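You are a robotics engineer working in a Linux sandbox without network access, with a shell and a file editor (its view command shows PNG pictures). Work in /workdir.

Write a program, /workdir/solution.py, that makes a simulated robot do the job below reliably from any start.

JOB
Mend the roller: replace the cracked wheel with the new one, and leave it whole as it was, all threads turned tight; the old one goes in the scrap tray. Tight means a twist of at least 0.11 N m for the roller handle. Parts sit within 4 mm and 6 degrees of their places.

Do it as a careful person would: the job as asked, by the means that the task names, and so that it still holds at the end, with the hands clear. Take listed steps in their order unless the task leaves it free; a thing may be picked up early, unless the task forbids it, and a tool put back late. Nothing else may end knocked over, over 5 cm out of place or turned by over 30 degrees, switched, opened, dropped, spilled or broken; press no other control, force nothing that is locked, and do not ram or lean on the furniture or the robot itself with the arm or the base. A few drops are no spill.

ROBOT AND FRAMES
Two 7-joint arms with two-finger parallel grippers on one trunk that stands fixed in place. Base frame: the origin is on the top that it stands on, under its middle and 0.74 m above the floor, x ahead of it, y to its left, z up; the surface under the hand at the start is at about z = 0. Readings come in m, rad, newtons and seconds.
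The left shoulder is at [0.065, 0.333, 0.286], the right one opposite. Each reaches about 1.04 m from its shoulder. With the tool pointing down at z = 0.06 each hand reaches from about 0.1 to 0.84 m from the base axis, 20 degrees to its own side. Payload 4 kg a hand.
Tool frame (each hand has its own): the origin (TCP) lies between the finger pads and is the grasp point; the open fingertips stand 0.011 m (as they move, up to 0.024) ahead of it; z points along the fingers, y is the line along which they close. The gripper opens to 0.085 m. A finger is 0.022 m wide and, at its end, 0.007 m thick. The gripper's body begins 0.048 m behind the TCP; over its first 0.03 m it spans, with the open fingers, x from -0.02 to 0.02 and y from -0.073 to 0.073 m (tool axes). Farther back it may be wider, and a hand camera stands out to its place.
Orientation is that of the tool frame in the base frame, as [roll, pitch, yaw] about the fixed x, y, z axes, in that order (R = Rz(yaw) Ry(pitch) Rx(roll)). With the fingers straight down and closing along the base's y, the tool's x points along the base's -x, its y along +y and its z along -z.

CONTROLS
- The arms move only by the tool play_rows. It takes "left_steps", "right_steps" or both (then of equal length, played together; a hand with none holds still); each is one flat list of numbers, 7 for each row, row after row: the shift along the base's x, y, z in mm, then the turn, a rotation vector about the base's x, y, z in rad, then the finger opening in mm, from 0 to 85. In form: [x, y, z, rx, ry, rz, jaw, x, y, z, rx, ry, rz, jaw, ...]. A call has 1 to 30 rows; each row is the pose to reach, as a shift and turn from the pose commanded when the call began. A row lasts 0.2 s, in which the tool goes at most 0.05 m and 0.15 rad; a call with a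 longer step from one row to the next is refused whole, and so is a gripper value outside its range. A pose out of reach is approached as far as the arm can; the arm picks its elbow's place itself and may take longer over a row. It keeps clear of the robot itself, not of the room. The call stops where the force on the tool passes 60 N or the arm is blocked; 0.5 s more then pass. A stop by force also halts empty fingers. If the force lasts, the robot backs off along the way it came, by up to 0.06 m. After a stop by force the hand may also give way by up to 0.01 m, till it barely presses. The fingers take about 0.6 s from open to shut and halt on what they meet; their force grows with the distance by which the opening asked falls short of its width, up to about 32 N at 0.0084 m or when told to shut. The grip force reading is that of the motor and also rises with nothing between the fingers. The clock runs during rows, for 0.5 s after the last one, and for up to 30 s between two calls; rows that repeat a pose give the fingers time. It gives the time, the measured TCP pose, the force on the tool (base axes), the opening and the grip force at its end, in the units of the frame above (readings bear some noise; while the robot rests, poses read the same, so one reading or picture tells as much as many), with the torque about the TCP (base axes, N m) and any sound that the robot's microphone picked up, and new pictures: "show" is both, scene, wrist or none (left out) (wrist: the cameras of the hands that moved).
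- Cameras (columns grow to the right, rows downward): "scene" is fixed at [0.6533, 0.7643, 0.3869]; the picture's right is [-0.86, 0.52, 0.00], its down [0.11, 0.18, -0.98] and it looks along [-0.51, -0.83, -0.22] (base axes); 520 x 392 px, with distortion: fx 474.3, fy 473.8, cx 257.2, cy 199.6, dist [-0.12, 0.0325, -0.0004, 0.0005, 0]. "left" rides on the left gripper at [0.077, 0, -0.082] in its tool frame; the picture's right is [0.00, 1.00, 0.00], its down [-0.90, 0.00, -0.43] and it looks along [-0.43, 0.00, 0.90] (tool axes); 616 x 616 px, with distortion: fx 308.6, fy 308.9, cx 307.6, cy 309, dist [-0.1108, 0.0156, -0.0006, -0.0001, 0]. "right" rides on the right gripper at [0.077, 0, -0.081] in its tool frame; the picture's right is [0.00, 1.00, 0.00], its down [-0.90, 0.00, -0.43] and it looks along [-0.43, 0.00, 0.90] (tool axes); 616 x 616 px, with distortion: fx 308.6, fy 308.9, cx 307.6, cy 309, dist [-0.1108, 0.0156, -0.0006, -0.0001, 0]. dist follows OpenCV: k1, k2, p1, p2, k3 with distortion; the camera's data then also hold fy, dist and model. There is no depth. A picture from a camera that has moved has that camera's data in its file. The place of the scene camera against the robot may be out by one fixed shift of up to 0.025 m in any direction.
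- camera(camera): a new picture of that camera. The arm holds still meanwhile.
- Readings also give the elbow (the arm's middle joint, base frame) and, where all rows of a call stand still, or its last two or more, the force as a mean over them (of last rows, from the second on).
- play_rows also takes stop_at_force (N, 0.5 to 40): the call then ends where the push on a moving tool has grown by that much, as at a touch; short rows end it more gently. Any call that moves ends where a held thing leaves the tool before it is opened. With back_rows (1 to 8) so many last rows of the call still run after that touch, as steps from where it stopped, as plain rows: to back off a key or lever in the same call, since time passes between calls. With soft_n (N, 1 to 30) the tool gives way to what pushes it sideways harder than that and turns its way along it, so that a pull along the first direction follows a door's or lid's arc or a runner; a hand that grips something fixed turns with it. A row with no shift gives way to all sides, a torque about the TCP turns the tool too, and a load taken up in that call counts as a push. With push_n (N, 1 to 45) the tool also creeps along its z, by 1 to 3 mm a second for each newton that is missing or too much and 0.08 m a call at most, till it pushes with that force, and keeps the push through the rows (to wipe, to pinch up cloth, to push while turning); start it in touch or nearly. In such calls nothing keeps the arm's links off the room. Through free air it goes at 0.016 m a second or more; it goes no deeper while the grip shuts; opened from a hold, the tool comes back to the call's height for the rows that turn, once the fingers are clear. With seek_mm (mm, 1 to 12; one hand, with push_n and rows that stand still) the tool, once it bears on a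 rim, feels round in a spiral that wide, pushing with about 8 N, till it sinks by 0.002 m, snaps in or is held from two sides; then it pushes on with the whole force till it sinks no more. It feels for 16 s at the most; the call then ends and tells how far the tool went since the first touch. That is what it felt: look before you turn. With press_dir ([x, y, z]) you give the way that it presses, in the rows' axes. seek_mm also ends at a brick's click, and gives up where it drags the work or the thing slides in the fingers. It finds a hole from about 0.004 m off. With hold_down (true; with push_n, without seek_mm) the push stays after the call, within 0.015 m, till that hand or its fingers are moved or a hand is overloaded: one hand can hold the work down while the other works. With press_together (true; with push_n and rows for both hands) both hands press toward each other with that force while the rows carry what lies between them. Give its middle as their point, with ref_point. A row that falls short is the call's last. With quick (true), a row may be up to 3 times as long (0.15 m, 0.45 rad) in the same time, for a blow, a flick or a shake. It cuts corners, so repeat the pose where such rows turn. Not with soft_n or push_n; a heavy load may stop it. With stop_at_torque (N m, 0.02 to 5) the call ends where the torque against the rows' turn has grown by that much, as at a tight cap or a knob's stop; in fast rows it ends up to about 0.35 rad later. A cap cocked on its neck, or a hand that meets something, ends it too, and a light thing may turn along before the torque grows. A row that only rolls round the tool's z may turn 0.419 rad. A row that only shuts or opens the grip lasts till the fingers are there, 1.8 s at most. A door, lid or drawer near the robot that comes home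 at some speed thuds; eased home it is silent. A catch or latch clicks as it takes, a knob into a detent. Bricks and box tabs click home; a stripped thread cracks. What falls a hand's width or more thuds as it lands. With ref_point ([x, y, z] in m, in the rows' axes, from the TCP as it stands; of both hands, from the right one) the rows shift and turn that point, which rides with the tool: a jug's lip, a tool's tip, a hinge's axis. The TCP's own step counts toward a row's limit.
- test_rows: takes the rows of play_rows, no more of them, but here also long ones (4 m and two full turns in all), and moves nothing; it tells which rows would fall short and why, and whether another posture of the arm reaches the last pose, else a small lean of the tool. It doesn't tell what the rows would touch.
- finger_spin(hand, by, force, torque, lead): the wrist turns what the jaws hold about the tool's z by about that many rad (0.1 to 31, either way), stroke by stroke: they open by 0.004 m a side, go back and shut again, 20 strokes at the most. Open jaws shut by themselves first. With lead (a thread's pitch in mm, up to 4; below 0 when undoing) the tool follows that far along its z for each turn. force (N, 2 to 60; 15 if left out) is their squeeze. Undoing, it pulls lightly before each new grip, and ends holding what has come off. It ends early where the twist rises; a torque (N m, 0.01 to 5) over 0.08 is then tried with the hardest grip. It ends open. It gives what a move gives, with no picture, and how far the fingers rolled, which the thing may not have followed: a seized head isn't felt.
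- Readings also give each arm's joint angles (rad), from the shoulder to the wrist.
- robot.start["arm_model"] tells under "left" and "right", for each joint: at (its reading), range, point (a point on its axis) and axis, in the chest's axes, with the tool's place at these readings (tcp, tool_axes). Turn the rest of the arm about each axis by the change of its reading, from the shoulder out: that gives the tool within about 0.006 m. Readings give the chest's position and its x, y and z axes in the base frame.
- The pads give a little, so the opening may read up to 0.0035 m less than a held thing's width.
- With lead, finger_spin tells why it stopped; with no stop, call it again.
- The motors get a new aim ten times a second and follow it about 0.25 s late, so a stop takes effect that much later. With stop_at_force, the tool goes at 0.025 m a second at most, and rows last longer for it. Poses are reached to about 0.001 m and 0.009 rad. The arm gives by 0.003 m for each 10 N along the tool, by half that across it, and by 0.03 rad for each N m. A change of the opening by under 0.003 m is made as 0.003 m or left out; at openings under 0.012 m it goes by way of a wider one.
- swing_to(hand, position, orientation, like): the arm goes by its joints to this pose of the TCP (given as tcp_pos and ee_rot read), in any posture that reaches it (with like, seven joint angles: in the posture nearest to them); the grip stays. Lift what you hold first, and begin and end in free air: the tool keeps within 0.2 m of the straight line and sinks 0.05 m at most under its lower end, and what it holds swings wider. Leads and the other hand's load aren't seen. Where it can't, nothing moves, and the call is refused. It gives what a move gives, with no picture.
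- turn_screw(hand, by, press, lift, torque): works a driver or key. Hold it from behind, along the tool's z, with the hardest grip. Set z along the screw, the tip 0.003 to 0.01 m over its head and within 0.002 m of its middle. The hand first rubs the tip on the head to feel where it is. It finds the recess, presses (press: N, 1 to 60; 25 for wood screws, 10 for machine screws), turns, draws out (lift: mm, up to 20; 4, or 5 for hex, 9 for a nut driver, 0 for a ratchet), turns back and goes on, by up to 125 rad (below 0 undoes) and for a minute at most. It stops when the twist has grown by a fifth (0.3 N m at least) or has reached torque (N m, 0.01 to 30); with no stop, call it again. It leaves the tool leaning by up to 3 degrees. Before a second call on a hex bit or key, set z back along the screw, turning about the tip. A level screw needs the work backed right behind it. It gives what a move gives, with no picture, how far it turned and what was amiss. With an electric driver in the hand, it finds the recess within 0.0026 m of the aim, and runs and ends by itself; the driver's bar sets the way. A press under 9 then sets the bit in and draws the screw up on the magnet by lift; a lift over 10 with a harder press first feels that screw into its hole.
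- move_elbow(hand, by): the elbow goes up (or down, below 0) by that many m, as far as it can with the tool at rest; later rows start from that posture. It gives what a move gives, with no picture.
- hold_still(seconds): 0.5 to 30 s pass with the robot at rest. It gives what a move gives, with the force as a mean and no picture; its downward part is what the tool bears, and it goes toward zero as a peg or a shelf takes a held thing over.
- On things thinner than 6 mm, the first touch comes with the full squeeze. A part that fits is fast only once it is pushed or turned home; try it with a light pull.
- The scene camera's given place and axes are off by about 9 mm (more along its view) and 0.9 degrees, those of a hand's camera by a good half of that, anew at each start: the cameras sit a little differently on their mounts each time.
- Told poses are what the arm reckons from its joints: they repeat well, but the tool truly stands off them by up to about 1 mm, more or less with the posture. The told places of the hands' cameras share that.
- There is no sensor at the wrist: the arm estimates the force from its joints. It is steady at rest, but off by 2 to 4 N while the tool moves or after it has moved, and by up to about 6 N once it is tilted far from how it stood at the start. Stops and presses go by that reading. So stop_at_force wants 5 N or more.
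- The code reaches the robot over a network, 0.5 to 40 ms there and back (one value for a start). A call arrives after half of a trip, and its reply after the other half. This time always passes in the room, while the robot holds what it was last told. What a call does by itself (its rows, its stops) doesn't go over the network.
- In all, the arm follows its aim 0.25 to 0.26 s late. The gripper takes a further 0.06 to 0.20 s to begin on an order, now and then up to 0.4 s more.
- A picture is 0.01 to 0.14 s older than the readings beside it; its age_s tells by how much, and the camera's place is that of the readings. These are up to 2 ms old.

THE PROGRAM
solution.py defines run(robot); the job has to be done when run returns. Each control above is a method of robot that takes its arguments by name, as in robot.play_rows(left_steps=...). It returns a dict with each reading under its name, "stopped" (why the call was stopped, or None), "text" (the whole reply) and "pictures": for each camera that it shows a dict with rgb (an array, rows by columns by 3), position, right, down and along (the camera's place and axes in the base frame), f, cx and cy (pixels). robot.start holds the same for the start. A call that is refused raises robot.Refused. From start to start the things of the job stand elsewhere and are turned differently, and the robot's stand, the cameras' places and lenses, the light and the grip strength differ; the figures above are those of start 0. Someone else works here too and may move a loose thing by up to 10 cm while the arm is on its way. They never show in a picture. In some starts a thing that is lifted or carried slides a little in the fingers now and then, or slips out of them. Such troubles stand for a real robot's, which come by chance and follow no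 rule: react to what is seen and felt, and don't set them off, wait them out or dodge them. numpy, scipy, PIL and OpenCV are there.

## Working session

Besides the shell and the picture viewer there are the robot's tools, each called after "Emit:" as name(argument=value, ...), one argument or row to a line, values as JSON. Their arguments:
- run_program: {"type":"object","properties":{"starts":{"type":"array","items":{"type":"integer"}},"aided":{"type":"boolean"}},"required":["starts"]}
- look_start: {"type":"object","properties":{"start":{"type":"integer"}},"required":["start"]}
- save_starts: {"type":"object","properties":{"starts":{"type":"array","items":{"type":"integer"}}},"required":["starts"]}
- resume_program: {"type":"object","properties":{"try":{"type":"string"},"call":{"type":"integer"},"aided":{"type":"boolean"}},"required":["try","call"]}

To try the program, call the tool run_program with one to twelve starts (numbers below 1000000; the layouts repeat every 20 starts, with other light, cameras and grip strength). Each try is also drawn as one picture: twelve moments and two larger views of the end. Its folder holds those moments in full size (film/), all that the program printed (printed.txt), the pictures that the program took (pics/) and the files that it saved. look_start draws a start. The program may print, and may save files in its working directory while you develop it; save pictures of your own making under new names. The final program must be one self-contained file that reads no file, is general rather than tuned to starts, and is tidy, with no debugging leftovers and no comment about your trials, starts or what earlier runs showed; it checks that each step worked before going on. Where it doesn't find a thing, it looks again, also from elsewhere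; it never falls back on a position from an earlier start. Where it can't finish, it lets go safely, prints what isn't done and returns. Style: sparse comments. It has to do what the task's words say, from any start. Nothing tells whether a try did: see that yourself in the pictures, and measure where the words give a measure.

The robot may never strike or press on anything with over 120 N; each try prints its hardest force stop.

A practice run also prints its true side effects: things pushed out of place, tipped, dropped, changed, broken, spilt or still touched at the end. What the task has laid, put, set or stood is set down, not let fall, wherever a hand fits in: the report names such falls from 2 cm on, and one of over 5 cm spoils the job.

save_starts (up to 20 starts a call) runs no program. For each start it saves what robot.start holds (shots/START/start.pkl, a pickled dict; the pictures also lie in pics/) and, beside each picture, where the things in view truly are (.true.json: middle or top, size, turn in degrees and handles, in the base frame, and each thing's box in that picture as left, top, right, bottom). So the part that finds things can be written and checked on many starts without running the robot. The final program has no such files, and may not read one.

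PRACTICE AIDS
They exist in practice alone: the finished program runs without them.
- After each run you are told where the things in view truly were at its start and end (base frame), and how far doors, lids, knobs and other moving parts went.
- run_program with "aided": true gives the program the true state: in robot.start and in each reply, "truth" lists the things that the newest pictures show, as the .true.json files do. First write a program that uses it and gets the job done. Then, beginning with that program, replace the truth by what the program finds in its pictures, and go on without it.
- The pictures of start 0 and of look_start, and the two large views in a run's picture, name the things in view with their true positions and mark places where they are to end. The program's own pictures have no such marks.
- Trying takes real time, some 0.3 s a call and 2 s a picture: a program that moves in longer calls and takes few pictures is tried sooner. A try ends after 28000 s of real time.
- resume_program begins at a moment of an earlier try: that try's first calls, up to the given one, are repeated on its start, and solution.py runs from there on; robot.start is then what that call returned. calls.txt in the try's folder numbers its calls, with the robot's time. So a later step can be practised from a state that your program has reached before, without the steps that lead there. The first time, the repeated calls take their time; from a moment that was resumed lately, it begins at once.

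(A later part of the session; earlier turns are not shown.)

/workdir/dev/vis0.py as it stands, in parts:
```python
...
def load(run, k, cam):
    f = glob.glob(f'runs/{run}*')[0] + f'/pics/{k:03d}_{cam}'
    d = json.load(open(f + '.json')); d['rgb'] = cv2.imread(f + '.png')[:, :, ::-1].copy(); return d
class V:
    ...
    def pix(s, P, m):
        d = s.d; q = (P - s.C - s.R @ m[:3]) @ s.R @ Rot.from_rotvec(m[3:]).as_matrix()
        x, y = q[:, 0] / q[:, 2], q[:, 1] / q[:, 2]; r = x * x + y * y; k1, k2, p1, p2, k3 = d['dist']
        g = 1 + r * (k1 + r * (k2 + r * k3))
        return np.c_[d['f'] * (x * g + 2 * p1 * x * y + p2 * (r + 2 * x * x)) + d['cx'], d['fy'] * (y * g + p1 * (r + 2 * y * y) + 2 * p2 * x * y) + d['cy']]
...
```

View /workdir/tmp/a.png

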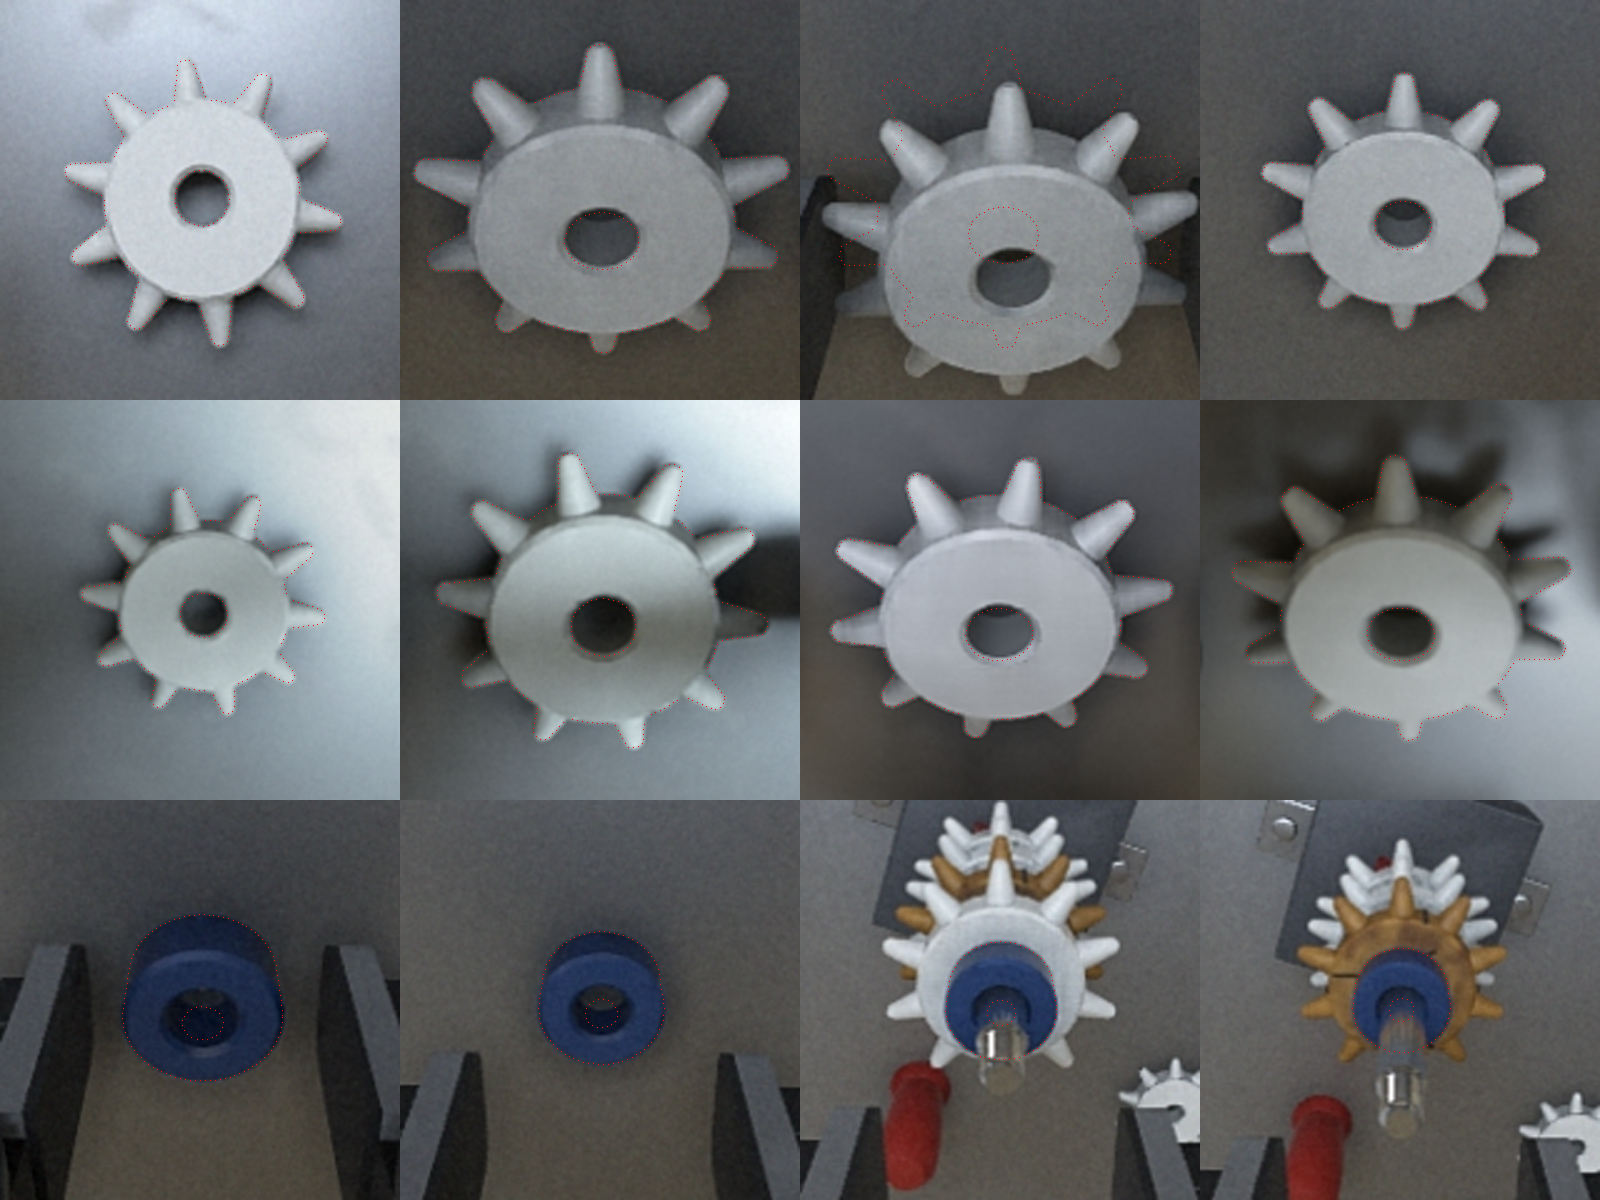

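```bash
cd /workdir && cat > dev/ov.py <<'EOF'
import sys; sys.path.insert(0, 'dev')
from vis0 import *
import itertools
M = {'s3': [0.43, 1.95, 7.28, -0.24, 0.8, -0.53], 's17': [-1.02, -1.75, -1.28, 0.05, -0.74, -0.4], 'z': [0] * 6}
M = {k: np.r_[np.array(v[:3]) / 1000, np.array(v[3:]) / 100] for k, v in M.items()}
def box(x, y, z):
    P = np.array(list(itertools.product(x, y, z)), float)
    return [np.linspace(a, b, 12) for a in P for b in P if (a != b).sum() == 1]
def circ(x, y, z, r): a = np.linspace(0, 6.283, 40); return [np.c_[x + r * np.cos(a), y + r * np.sin(a), z + 0 * a]]
L = box((-0.08, 0.09), (-0.03, 0.03), (0.08, 0.10)) + circ(0, 0, 0, 0.048) + circ(0, 0, 0.04, 0.048) + circ(0.06, -0.33, 0, 0.047) + circ(0.06, 0.33, 0, 0.047)
L += [np.linspace((0.02, 0, 0.1), (-0.12, 0, 0.6), 20)] + box((0.163, 0.233), (-0.085, -0.015), (0, 0.045)) + box((0.218 - .055, 0.218 + .055), (0.17 - .065, 0.17 + .065), (0, 0.025))
ims = []
for s, r, k, c in (('s3', '002', 10, 'right'), ('s3', '002', 7, 'right'), ('z', '002', 0, 'scene'), ('s17', '006_start17', 12, 'left'), ('z', '006_start17', 0, 'scene'), ('s17', '006_start17', 7, 'left')):
    try: v = V(load(r, k, c))
    except Exception: v = V(load(r, k + 1, c))
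    im = v.d['rgb'][:, :, ::-1].copy()
    for P in L:
        if ((P - v.C) @ v.R[:, 2] > 0.02).all(): cv2.polylines(im, [np.clip(v.pix(P, M[s]), -3000, 3000).astype(np.int32)], False, (0, 255, 0), 1)
    o = np.zeros((520, 520, 3), np.uint8); im = cv2.resize(im, None, fx=520 / im.shape[1], fy=520 / im.shape[1]); o[:len(im)] = im; ims.append(o)
cv2.imwrite('tmp/a.png', np.vstack([np.hstack(ims[:3]), np.hstack(ims[3:])]))
EOF
python3 dev/ov.py
```

```text
(no output)
```

View /workdir/tmp/a.png

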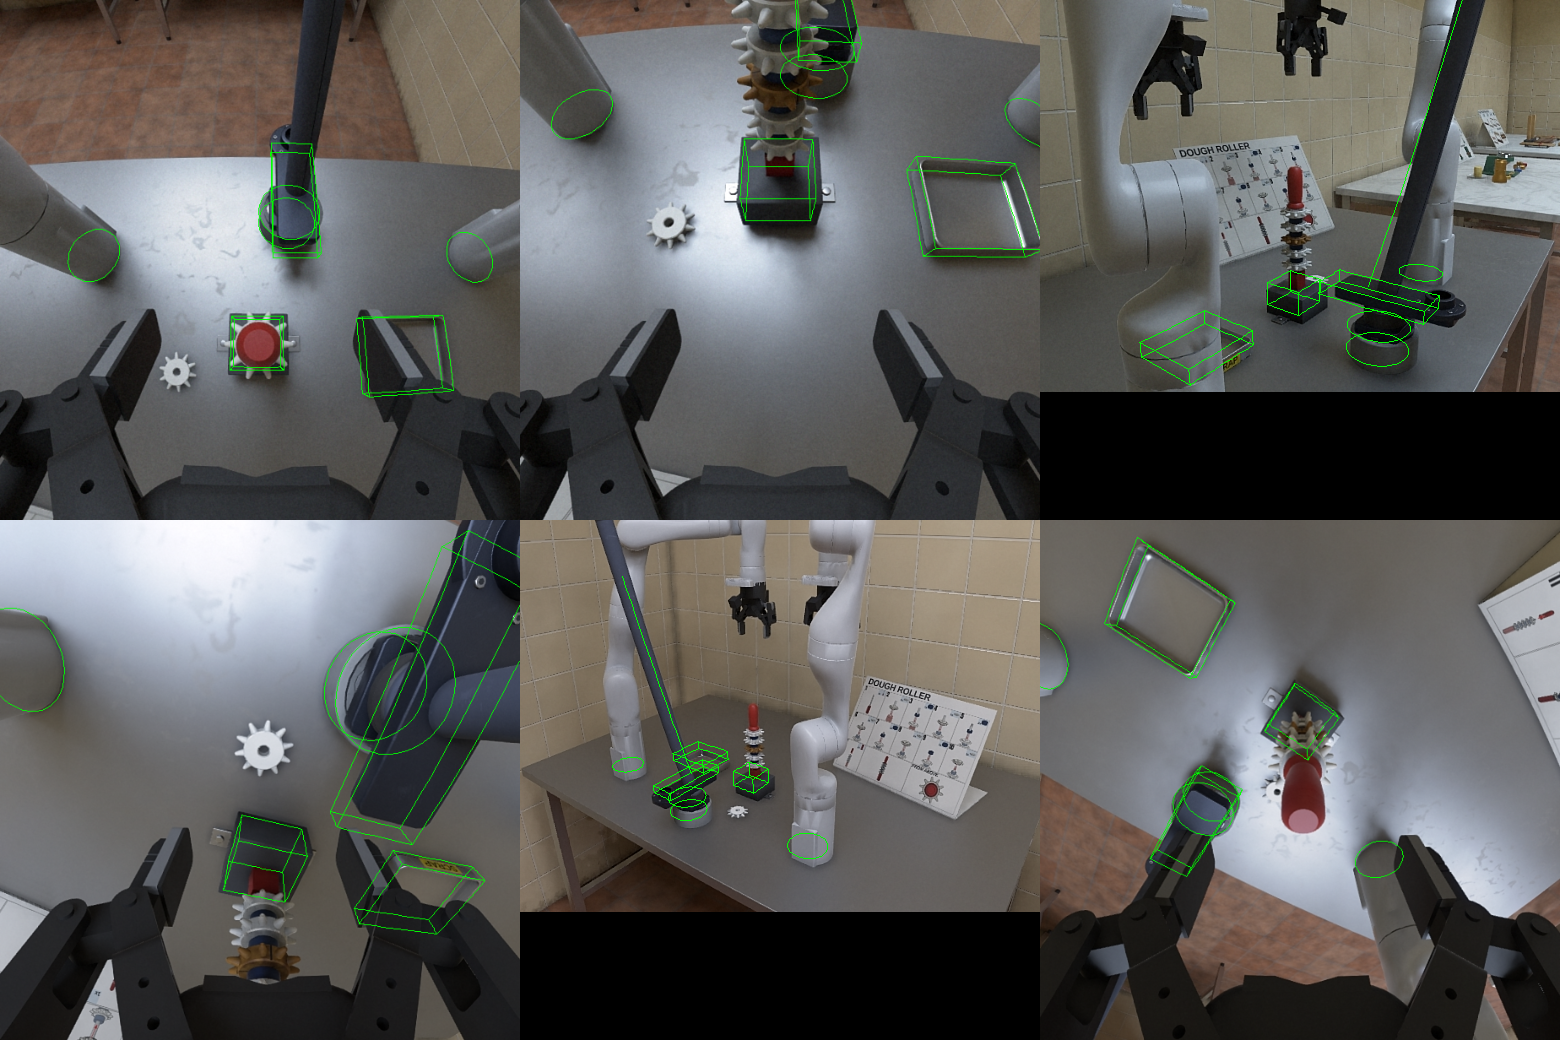

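```bash
cd /workdir; ls; ls dev runs; cat dev/lib1.py; cat dev/vis0.py
```

```text
dev
pics
runs
shots
solution.py
start0
tmp
dev:
e1.py
e2.py
e3.py
e4.py
e5.py
lib0.py
lib1.py
mont.py
ov.py
shape.py
shape2.py
vis0.py

runs:
002_start3
003_start3
004_start3
005_start3
006_start0
006_start15
006_start17
006_start6
import numpy as np, cv2, pickle, time
from scipy.spatial.transform import Rotation as Rot
D = np.radians
def wrap(a, period=2*np.pi): return (a + period/2) % period - period/2
def axes(pose): return Rot.from_euler('xyz', [np.pi + pose[3], -pose[4], pose[5]]).as_matrix()
def P(p, az, tilt=0.0): return np.array([p[0], p[1], p[2], 0, tilt, az], float)
class Arm:
    def __init__(s, robot, side):
        s.robot, s.side = robot, side
        m = robot.start['arm_model'][side]
        s.shoulder = np.array(robot.start['chest position']) + m['point'][1]
        s.sign = -np.sign(np.dot(m['axis'][6], m['tool_axes'][2]))
        s.jaw = 85; s.read(robot.start)
    def bearing(s, pose):
        w = pose[:3] - 0.31 * axes(pose)[:, 2] - s.shoulder
        return np.arctan2(w[1], w[0])
    def read(s, r):
        s.r = r; k = s.side
        e = Rot.from_euler('xyz', r[k + '_ee_rot']).as_euler('xyz')
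        s.pose = np.r_[r[k + '_tcp_pos'], wrap(e[0] - np.pi), -e[1], e[2]]
        s.q = np.array(r[k + '_joint angles']); s.opening = r[k + '_opening']
        g = s.bearing(s.pose) + s.sign * s.q[6]
        s.pose[5] = g + wrap(s.pose[5] - g)
        return r
    def go(s, *way, jaw=None, step=0.04, turn=0.14, hold=0, **kw):
        if jaw is not None: s.jaw = jaw
        poses = []; a = s.pose
        for b in way or [a]:
            b = np.array(b, float); be = s.bearing(b)
            if abs(b[5] - a[5]) > 0.9: b[5] = be + wrap(b[5] - be)
            n = int(max(1, np.ceil(np.linalg.norm((b - a)[:3]) / step), np.ceil(np.linalg.norm((b - a)[3:]) / turn)))
            poses += [a + (b - a) * k / n for k in range(1, n + 1)]; a = b
        poses += [a] * hold
        for i in range(0, len(poses), 21):
            R0 = axes(s.pose)
            rows = [np.r_[(p - s.pose)[:3] * 1000, Rot.from_matrix(axes(p) @ R0.T).as_rotvec(), s.jaw] for p in poses[i:i + 21]]
            k = dict(kw)
            if i + 21 < len(poses): k.pop('show', None)
            r = s.read(s.robot.play_rows(**{s.side + '_steps': np.ravel(rows).tolist()}, **k))
            if r['stopped'] or np.linalg.norm((s.pose - poses[i:i + 21][-1])[:3]) > 0.008:
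                print('SHORT', r['stopped'], np.round(a, 3), [l for l in r['text'].split('\n') if 'short' in l]); break
        s.log('go'); return r
    def log(s, tag):
        r = s.r; k = s.side
        print('%s %s t=%.1f p=%s a=%s o=%.1f gf=%.1f f=%s t=%s q=%s el=%s' % (tag, k[0], r['time'], np.round(s.pose[:3] * 1000, 1), np.round(np.degrees(s.pose[3:]), 1), s.opening * 1000, r[k + '_gripper_force'], r[k + '_ft_force'], r[k + '_torque'], np.round(s.q, 2), np.round(r[k + '_elbow'], 2)))
def tr(r, names=('roller handle','dough roller axle')):
    print('   T', [(t['name'][:4], t['centre'], t['yaw'], t['tilt']) for t in r['truth'] if 'centre' in t and t['name'] in names])
def brief(r):
    print('   ', [l for l in r['text'].split('\n') if not l.startswith(('left', 'right', 'chest', 'time'))], r['stopped'])
import numpy as np, cv2, json, glob
from scipy.spatial.transform import Rotation as Rot
from scipy.ndimage import map_coordinates
from scipy.optimize import least_squares
def load(run, k, cam):
    f = glob.glob(f'runs/{run}*')[0] + f'/pics/{k:03d}_{cam}'
    d = json.load(open(f + '.json')); d['rgb'] = cv2.imread(f + '.png')[:, :, ::-1].copy(); return d
class V:
    def __init__(s, d):
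        s.d = d; s.C = np.array(d['position']); s.R = Rot.from_matrix(np.column_stack([d['right'], d['down'], d['along']])).as_matrix()
        s.im = cv2.GaussianBlur(d['rgb'].astype(np.float32), (0, 0), 0.7)
    def pix(s, P, m):
        d = s.d; q = (P - s.C - s.R @ m[:3]) @ s.R @ Rot.from_rotvec(m[3:]).as_matrix()
        x, y = q[:, 0] / q[:, 2], q[:, 1] / q[:, 2]; r = x * x + y * y; k1, k2, p1, p2, k3 = d['dist']
        g = 1 + r * (k1 + r * (k2 + r * k3))
        return np.c_[d['f'] * (x * g + 2 * p1 * x * y + p2 * (r + 2 * x * x)) + d['cx'], d['fy'] * (y * g + p1 * (r + 2 * y * y) + 2 * p2 * x * y) + d['cy']]
def lathe(prof, n=48):
    a = np.arange(n) * 2 * np.pi / n
    return np.concatenate([np.c_[r * np.cos(a), r * np.sin(a), np.full(n, z)] for r, z in prof]) / 1000
def outline(uvs, gap=3):
    hulls = [cv2.convexHull(u.astype(np.float32), returnPoints=False).ravel() for u in uvs]
    out = []
    for k, (u, h) in enumerate(zip(uvs, hulls)):
        a, b = u[h], u[np.roll(h, -1)]; L = np.linalg.norm(b - a, axis=1); c = np.r_[0, np.cumsum(L)]
        s = np.arange(gap / 2, c[-1], gap); e = np.searchsorted(c, s) - 1; t = (s - c[e]) / L[e]
        p = a[e] + (b - a)[e] * t[:, None]; n = ((b - a) / L[:, None])[e] @ [[0, -1], [1, 0]]
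        keep = np.ones(len(p), bool)
        for j, (u2, h2) in enumerate(zip(uvs, hulls)):
            if j != k:
                poly = u2[h2].astype(np.float32)
                keep &= np.array([cv2.pointPolygonTest(poly, (float(x), float(y)), True) < -1.0 for x, y in p])
        out.append((h[e][keep], np.roll(h, -1)[e][keep], t[keep], n[keep]))
    return out
def edges(ch, p, n, reach, sign):
    s = np.arange(-reach - 1, reach + 1.01, 0.5)
    q = p[:, None] + n[:, None] * s[:, None]
    v = map_coordinates(ch, [q[..., 1], q[..., 0]], order=1, mode='nearest')
    g = (v[:, :-2] - v[:, 2:]); g = g * sign if sign else abs(g)
    i = np.argmax(g[:, 1:-1], 1) + 1; r = np.arange(len(p))
    a, b, c = g[r, i - 1], g[r, i], g[r, i + 1]
    return s[i + 1] + 0.5 * np.clip(0.5 * (a - c) / np.minimum(a - 2 * b + c, -1e-6), -1, 1), b
```

```bash
cd /workdir; cat dev/e5.py; cat dev/shape2.py; cat dev/mont.py; cat shots/0/pics/000_right.true.json | head -c 3000
```

```text
def run(robot):
    T = [t for t in robot.start['truth'] if 'centre' in t]
    A = np.array([t for t in T if t['name'] == 'roller handle'][0]['centre']) * [1, 1, 0]
    W = np.array([t for t in T if t['name'] == 'wheel' and t['centre'][2] < 0.02][0]['centre']) * [1, 1, 0]
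    L, R = Arm(robot, 'left'), Arm(robot, 'right'); Z = np.array([0, 0, 1.0])
    if A[1] > 0.15: a, b, home = R, L, P([0.26, 0.60, 0.44], D(54 - 150))
    elif A[0] > 0.4: a, b, home = R, L, P([0.36, 0.36, 0.44], D(5 - 150))
    else: a, b, home = L, R, P([0.36, -0.36, 0.44], D(150))
    home[5] = b.bearing(home) + np.clip(b.pose[5] - b.bearing(b.pose), -2.3, 2.3)
    b.go(home)
    az = a.bearing(P(A, 0)) * 0.5
    a.go(P(A + Z * 0.40, az), show='both')
    a.read(robot.move_elbow(hand=a.side, by=0.3)); a.log('elbow')
    a.go(P(A + Z * 0.42, az, D(20)), show='wrist')
    for da, z, tilt in ((-70, 0.30, 0), (0, 0.32, 30), (70, 0.30, 0), (0, 0.29, 0)):
        a.go(P(A + Z * z, az + D(da), D(tilt)), show='wrist')
    a.go(P(A + Z * 0.25, az), jaw=45, show='wrist')
    if abs(A[1] - 0.052) < 0.002:
        a.go(jaw=0, hold=3)
        for d in (3, 6, 10, 20, 30, 20, 15, 10, 6, 3, 0, -3, -6):
            print('ANGLE', d); r = a.go(P(a.pose, az + D(d)), hold=2); brief(r)
            if d in (6, 30, 10, 0, -6): tr(robot.camera(camera=a.side))
        a.go(P(a.pose, az + D(60)), hold=2); a.go(P(A + Z * 0.25, a.pose[5]), jaw=45, hold=2); a.go(P(A + Z * 0.25, az))
        for tq in (0.15, 0.25, 0.35, 0.5, 0.8):
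            r = a.read(robot.finger_spin(hand=a.side, by=3.0, force=20, lead=1.25, torque=tq)); a.log('spin %g' % tq); brief(r); tr(robot.camera(camera=a.side))
            a.go(P(A + Z * 0.25, az))
        a.go(P(A + Z * 0.31, az))
    else:
        a.go(P(A + Z * 0.31, az))
        u = W - A; wz = np.arctan2(u[1], u[0])
        tilt = D(10) if W[0] > 0.7 else 0
        a.go(P(A + 0.6 * u + Z * 0.29, wz, tilt), P(W + Z * 0.16, wz, tilt), jaw=70, show='wrist')
        a.go(P(W + Z * 0.07, wz, tilt), show='wrist')
        a.go(P(W + Z * 0.024, wz, tilt), show='wrist')
import sys; sys.path.insert(0, 'dev')
from vis0 import *
import os
M = {'s3': [0.43, 1.95, 7.28, -0.24, 0.8, -0.53], 's6': [1.21, -0.69, -5.97, -0.12, 1.45, -1.21], 's17': [-1.02, -1.75, -1.28, 0.05, -0.74, -0.4], 's15': [5., -0.64, -2.96, -0.9, 0.54, -1.34]}
M = {k: np.r_[np.array(v[:3]) / 1000, np.array(v[3:]) / 100] for k, v in M.items()}
def ids(run, cam): return [int(os.path.basename(f)[:3]) for f in sorted(glob.glob(f'runs/{run}/pics/*_{cam}.png'))]
def wheel(h):
    S = [lathe([(h[0] - h[1], -6), (h[0], -6 + h[1]), (h[0], 6 - h[1]), (h[0] - h[1], 6)])]
    sp = lathe([(h[2], 18), (h[3], h[4] - 0.6), (h[3] * 0.55, h[4])], 16)[:, [2, 0, 1]]
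    return S + [Rot.from_euler('z', k * 36, degrees=True).apply(sp) for k in range(10)], lathe([(h[5], 6)])
def spacer(h):
    return [lathe([(h[0] - h[1], -6), (h[0], -6 + h[1]), (h[0], 6 - h[1]), (h[0] - h[1], 6)])], lathe([(h[2], 6)])
def go(model, h, L, chan, sign, name):
    views = [(M[s], V(load(r, k, c)), np.array(p), yaw) for s, r, k, c, p, yaw in L]; nh = len(h)
    x = np.r_[h, np.zeros(4 * len(views))]
    def pts(x, i):
        m, v, p, yaw = views[i]; y = x[nh + 4 * i:nh + 4 * i + 4]; S, b = model(x[:nh]); R = Rot.from_euler('z', yaw + y[3], degrees=True)
        return [v.pix(R.apply(s) + p + y[:3] / 1000, m) for s in S + [b]]
    def out(U): return outline(U[:-1], 2) + outline(U[-1:], 2)
    for reach in (5, 4, 3, 2, 2, 2):
        obs = []
        for i, (m, v, p, yaw) in enumerate(views):
            U = pts(x, i); ch = chan(v.im); o = []
            for u, (i, j, t, n) in zip(U, out(U)):
                q = u[i] + (u[j] - u[i]) * t[:, None]
                if len(q) == 0: o.append((i, j, t, n, q)); continue
                d, g = edges(ch, q, n, reach, sign); ok = (g > 3)
                o.append((i[ok], j[ok], t[ok], n[ok], (q + n * d[:, None])[ok]))
            obs.append(o)
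        def res(x, free=reach < 4):
            R = []
            for k, o in enumerate(obs):
                for u, (i, j, t, n, e) in zip(pts(x, k), o): R.append(((u[i] + (u[j] - u[i]) * t[:, None] - e) * n).sum(1))
            return np.concatenate(R + [(x[:nh] - h) * (0.5 if free else 100), (x[nh:].reshape(-1, 4) * [.1, .1, 5, .1]).ravel()])
        r = least_squares(res, x, loss='cauchy', f_scale=0.5, max_nfev=6); x = r.x
    print(name, np.median(abs(r.fun)).round(3), x[:nh].round(2)); print(x[nh:].reshape(-1, 4).round(1))
    ims = []
    for k, (m, v, p, yaw) in enumerate(views):
        U = pts(x, k); U = np.concatenate([u[i] + (u[j] - u[i]) * t[:, None] for u, (i, j, t, n) in zip(U, out(U))])
        c = np.clip(U.mean(0).astype(int) - 80, 0, 456); im = cv2.resize(v.d['rgb'][c[1]:c[1] + 160, c[0]:c[0] + 160, ::-1], None, fx=2.5, fy=2.5, interpolation=cv2.INTER_CUBIC)
        for u in (U - c + 0.5) * 2.5 - 0.5: cv2.circle(im, tuple(np.round(u).astype(int).tolist()), 0, (0, 0, 255), -1)
        ims.append(im)
    return ims
L = [('s3', '002', 6, 'right', (0.24, -0.167, 0.006), 152), ('s3', '004', 70, 'right', (0.301, 0.071, 0.006), -89), ('s3', '004', 67, 'right', (0.301, 0.071, 0.006), -89), ('s3', '004', 106, 'right', (0.34, -0.17, 0.006), -90)]
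L += [('s6', '006_start6', k, 'right', (0.732, -0.018, 0.006), 19) for k in ids('006_start6', 'right')[-2:]]
L += [('s17', '006_start17', k, 'left', (0.081, -0.083, 0.006), 43) for k in ids('006_start17', 'left')[-1:]]
L += [('s15', '006_start15', k, 'right', (0.318, 0.268, 0.006), 131) for k in ids('006_start15', 'right')[-1:]]
a = go(wheel, np.array([19, 0.8, 3.8, 1.7, 28, 5.8]), L, lambda im: im.mean(2), 0, 'wheel')
L = [('s3', '004', k, 'right', (0.379, 0.049, 0.006), 0) for k in (94, 95)] + [('s3', '004', 73, 'right', (0.196, -0.05, 0.173), 0), ('s3', '004', 108, 'right', (0.198, -0.05, 0.15), 0)]
a += go(spacer, np.array([12, 0.8, 5.5]), L, lambda im: im[..., 2] - im[..., 0], 1, 'spacer')
cv2.imwrite('tmp/a.png', np.vstack([np.hstack(a[i:i + 4]) for i in (0, 4, 8)]))
import sys,cv2,numpy as np,glob
# usage: mont.py run cam cols scale x0 y0 x1 y1 ids...
run=glob.glob('runs/%s*'%sys.argv[1])[0]; cam=sys.argv[2]; cols=int(sys.argv[3]); sc=float(sys.argv[4]); x0,y0,x1,y1=map(int,sys.argv[5:9])
ims=[]
ids=sys.argv[9:] or [f.split('/')[-1][:3] for f in sorted(glob.glob(f'{run}/pics/*_{cam}.png'))]
for k in ids:
    im=cv2.imread(f'{run}/pics/{int(k):03d}_{cam}.png')[y0:y1,x0:x1]
    im=cv2.resize(im,None,fx=sc,fy=sc,interpolation=cv2.INTER_CUBIC if sc>1 else cv2.INTER_AREA)
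    cv2.putText(im,str(k),(3,16),0,0.55,(0,255,255),2); ims.append(im)
while len(ims)%cols: ims.append(np.zeros_like(ims[0]))
cv2.imwrite('tmp/m.png',np.vstack([np.hstack(ims[i:i+cols]) for i in range(0,len(ims),cols)]))
{"time_s": 0.0, "things": [{"name": "wheel", "centre": [0.2, 0.052, 0.09], "size": [0.056, 0.054, 0.012], "yaw": 180.0, "tilt": 0, "foot_top_z": [0.084, 0.096], "box": [396, 45, 448, 106]}, {"name": "spacer", "centre": [0.2, 0.052, 0.102], "size": [0.024, 0.023, 0.012], "yaw": 180.0, "tilt": 0, "foot_top_z": [0.096, 0.108]}, {"name": "wheel", "centre": [0.2, 0.052, 0.114], "size": [0.056, 0.054, 0.012], "yaw": 180.0, "tilt": 0, "foot_top_z": [0.108, 0.12], "box": [403, 36, 459, 102]}, {"name": "spacer", "centre": [0.2, 0.052, 0.126], "size": [0.024, 0.023, 0.012], "yaw": 180.0, "tilt": 0, "foot_top_z": [0.12, 0.132]}, {"name": "wheel", "centre": [0.293, -0.047, 0.006], "size": [0.056, 0.054, 0.012], "yaw": 76.0, "tilt": 0, "foot_top_z": [0.0, 0.012], "box": [307, 143, 345, 185]}, {"name": "spacer", "centre": [0.2, 0.052, 0.149], "size": [0.024, 0.023, 0.012], "yaw": 180.0, "tilt": 0, "foot_top_z": [0.143, 0.155]}, {"name": "wheel", "centre": [0.2, 0.052, 0.161], "size": [0.056, 0.054, 0.012], "yaw": 180.0, "tilt": 0, "foot_top_z": [0.155, 0.167], "box": [417, 15, 470, 93]}, {"name": "spacer", "centre": [0.2, 0.052, 0.173], "size": [0.024, 0.023, 0.012], "yaw": 180.0, "tilt": 0, "foot_top_z": [0.167, 0.179]}, {"name": "wheel", "centre": [0.2, 0.052, 0.185], "size": [0.056, 0.054, 0.012], "yaw": 180.0, "tilt": 0, "foot_top_z": [0.179, 0.191], "box": [427, 2, 500, 89]}, {"name": "roller handle", "centre": [0.2, 0.052, 0.229], "size": [0.03, 0.03, 0.07], "yaw": 180.0, "tilt": 0, "foot_top_z": [0.194, 0.264], "box": [446, -21, 553, 74]}, {"name": "cracked wheel",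 "centre": [0.2, 0.052, 0.138], "size": [0.056, 0.054, 0.012], "yaw": 180.0, "tilt": 0, "foot_top_z": [0.132, 0.144], "box": [409, 26, 471, 98]}, {"name": "scrap tray", "top": [0.42, 0.032, 0.004], "size": [0.12, 0.1], "yaw": 180.0}, {"name": "dough roller axle", "centre": [0.2, 0.052, 0.107], "size": [0.03, 0.03, 0.201], "yaw": 180.0, "tilt": 0, "foot_top_z": [0.006, 0.207], "box": [401, 71, 420, 97]}, {"name": "scrap tray", "centre": [0.42, 0.032, 0.013], "size": [0.13, 0.11, 0.025], "yaw": 180.0, "tilt": 0, "foot_top_z": [0.0, 0.025], "box": [339, 209, 419, 297]}]}
```

```bash
cd /workdir; python3 - <<'E'
import pickle,cv2,numpy as np,json
rows=[]
for s in (0,3,6,15):
    d=pickle.load(open(f'shots/{s}/start.pkl','rb'))
    P=d['pictures']
    ims=[cv2.resize(P['scene']['rgb'],(544,410))]+[cv2.resize(P[k]['rgb'],(410,410),interpolation=cv2.INTER_AREA) for k in ('left','right')]
    rows.append(np.hstack(ims))
cv2.imwrite('tmp/m.png',np.vstack(rows)[:,:,::-1])
for s in range(20):
    d=pickle.load(open(f'shots/{s}/start.pkl','rb'))
    T={}
    import glob
    for f in glob.glob(f'shots/{s}/pics/*.true.json'):
        for t in json.load(open(f))['things']:
            if 'centre' in t:
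                n=t['name']
                if n=='wheel' and t['centre'][2]>0.02: continue
                if n in('spacer','cracked wheel','dough roller axle'): continue
                T[n]=(t['centre'][:2],t['yaw'])
    print(s,np.round(d['left_tcp_pos'],2),np.round(d['right_tcp_pos'],2),T, np.round(d['pictures']['scene']['position'],2))
E
```

```text
0 [0.31 0.21 0.4 ] [ 0.37 -0.07  0.39] {'wheel': ([0.293, -0.047], 76.0), 'roller handle': ([0.2, 0.052], 180.0), 'scrap tray': ([0.42, 0.032], 180.0)} [0.65 0.76 0.39]
1 [0.37 0.08 0.44] [ 0.3  -0.22  0.43] {'wheel': ([0.181, -0.189], 82.0), 'roller handle': ([0.198, -0.05], -90.0)} [ 0.34 -1.06  0.43]
2 [0.37 0.07 0.41] [ 0.38 -0.26  0.35] {'wheel': ([0.146, -0.159], 167.0), 'roller handle': ([0.198, -0.05], -90.0), 'leaflet': ([0.505, -0.443], -97.0), 'scrap tray': ([0.218, 0.17], -90.0)} [-0.27  0.56  0.45]
3 [0.37 0.08 0.36] [ 0.3  -0.23  0.43] {'wheel': ([0.24, -0.167], 152.0), 'roller handle': ([0.198, -0.05], -90.0), 'scrap tray': ([0.218, 0.17], -90.0), 'leaflet': ([0.542, -0.335], -99.0)} [-0.27  0.58  0.39]
4 [0.37 0.07 0.38] [ 0.38 -0.26  0.37] {'wheel': ([0.245, -0.215], 132.0), 'roller handle': ([0.198, -0.05], -90.0), 'leaflet': ([0.531, -0.276], -74.0), 'scrap tray': ([0.218, 0.17], -90.0)} [-0.44  0.43  0.45]
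5 [0.26 0.27 0.46] [0.46 0.05 0.38] {'wheel': ([0.271, 0.093], -90.0), 'roller handle': ([0.198, 0.25], -90.0), 'leaflet': ([0.506, -0.003], -108.0)} [-0.76 -0.38  0.5 ]
6 [0.35 0.13 0.44] [ 0.4  -0.22  0.38] {'wheel': ([0.732, -0.018], 19.0), 'roller handle': ([0.5, -0.052], 0.0), 'scrap tray': ([0.28, -0.032], 0.0)} [ 1.75 -0.15  0.73]
7 [0.36 0.12 0.43] [ 0.34 -0.17  0.43] {'wheel': ([0.511, 0.058], 113.0), 'roller handle': ([0.5, -0.052], 0.0), 'scrap tray': ([0.28, -0.032], 0.0)} [ 1.46 -0.84  0.63]
8 [0.43 0.18 0.37] [ 0.33 -0.17  0.42] {'wheel': ([0.555, 0.059], 179.0), 'roller handle': ([0.5, -0.052], 0.0), 'scrap tray': ([0.28, -0.032], 0.0)} [ 1.41 -0.51  0.43]
9 [0.36 0.1  0.36] [ 0.34 -0.15  0.45] {'wheel': ([0.116, 0.047], -146.0), 'roller handle': ([0.198, -0.05], -90.0), 'scrap tray': ([0.218, 0.17], -90.0), 'leaflet': ([0.541, -0.324], -89.0)} [-0.23  0.6   0.51]
10 [0.45 0.07 0.4 ] [ 0.4  -0.22  0.35] {'wheel': ([0.238, -0.186], 159.0), 'roller handle': ([0.198, -0.05], -90.0), 'leaflet': ([0.559, -0.273], -100.0)} [-0.12  0.5   0.72]
11 [0.37 0.09 0.44] [ 0.32 -0.2   0.42] {'wheel': ([0.277, -0.149], -128.0), 'roller handle': ([0.198, -0.05], -90.0), 'leaflet': ([0.474, -0.436], -79.0)} [-0.46  0.41  0.52]
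12 [0.41 0.21 0.35] [ 0.45 -0.11  0.33] {'wheel': ([0.246, -0.058], -113.0), 'roller handle': ([0.2, 0.052], 180.0), 'scrap tray': ([0.42, 0.032], 180.0)} [0.83 0.54 0.35]
13 [0.36 0.1  0.36] [ 0.37 -0.28  0.39] {'wheel': ([0.174, -0.192], -173.0), 'roller handle': ([0.198, -0.05], -90.0), 'leaflet': ([0.518, -0.281], -78.0), 'scrap tray': ([0.218, 0.17], -90.0)} [-0.38  0.52  0.37]
14 [0.37 0.07 0.33] [ 0.41 -0.21  0.36] {'wheel': ([0.507, -0.204], 99.0), 'roller handle': ([0.5, -0.052], 0.0), 'scrap tray': ([0.28, -0.032], 0.0)} [ 1.29 -0.36  0.49]
15 [0.31 0.45 0.45] [ 0.5  -0.34  0.39] {'wheel': ([0.318, 0.268], 131.0), 'roller handle': ([0.198, 0.3], -90.0)} [0.11 0.94 0.75]
16 [0.43 0.46 0.35] [0.46 0.06 0.37] {'wheel': ([0.306, 0.136], -159.0), 'roller handle': ([0.198, 0.2], -90.0), 'leaflet': ([0.566, -0.082], -76.0), 'scrap tray': ([0.218, 0.42], -90.0)} [ 0.03 -0.6   0.74]
17 [0.37 0.08 0.41] [ 0.31 -0.21  0.44] {'wheel': ([0.081, -0.083], 43.0), 'roller handle': ([0.198, -0.05], -90.0), 'leaflet': ([0.513, -0.376], -101.0), 'scrap tray': ([0.218, 0.17], -90.0)} [-0.7 -0.8  0.7]
18 [0.37 0.08 0.42] [ 0.32 -0.2   0.44] {'wheel': ([0.222, -0.167], -109.0), 'roller handle': ([0.198, -0.05], -90.0), 'scrap tray': ([0.218, 0.17], -90.0)} [-0.43  0.47  0.38]
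19 [0.37 0.07 0.42] [ 0.31 -0.21  0.45] {'wheel': ([0.097, -0.132], -126.0), 'roller handle': ([0.198, -0.05], -90.0)} [-0.62 -1.09  0.42]
```

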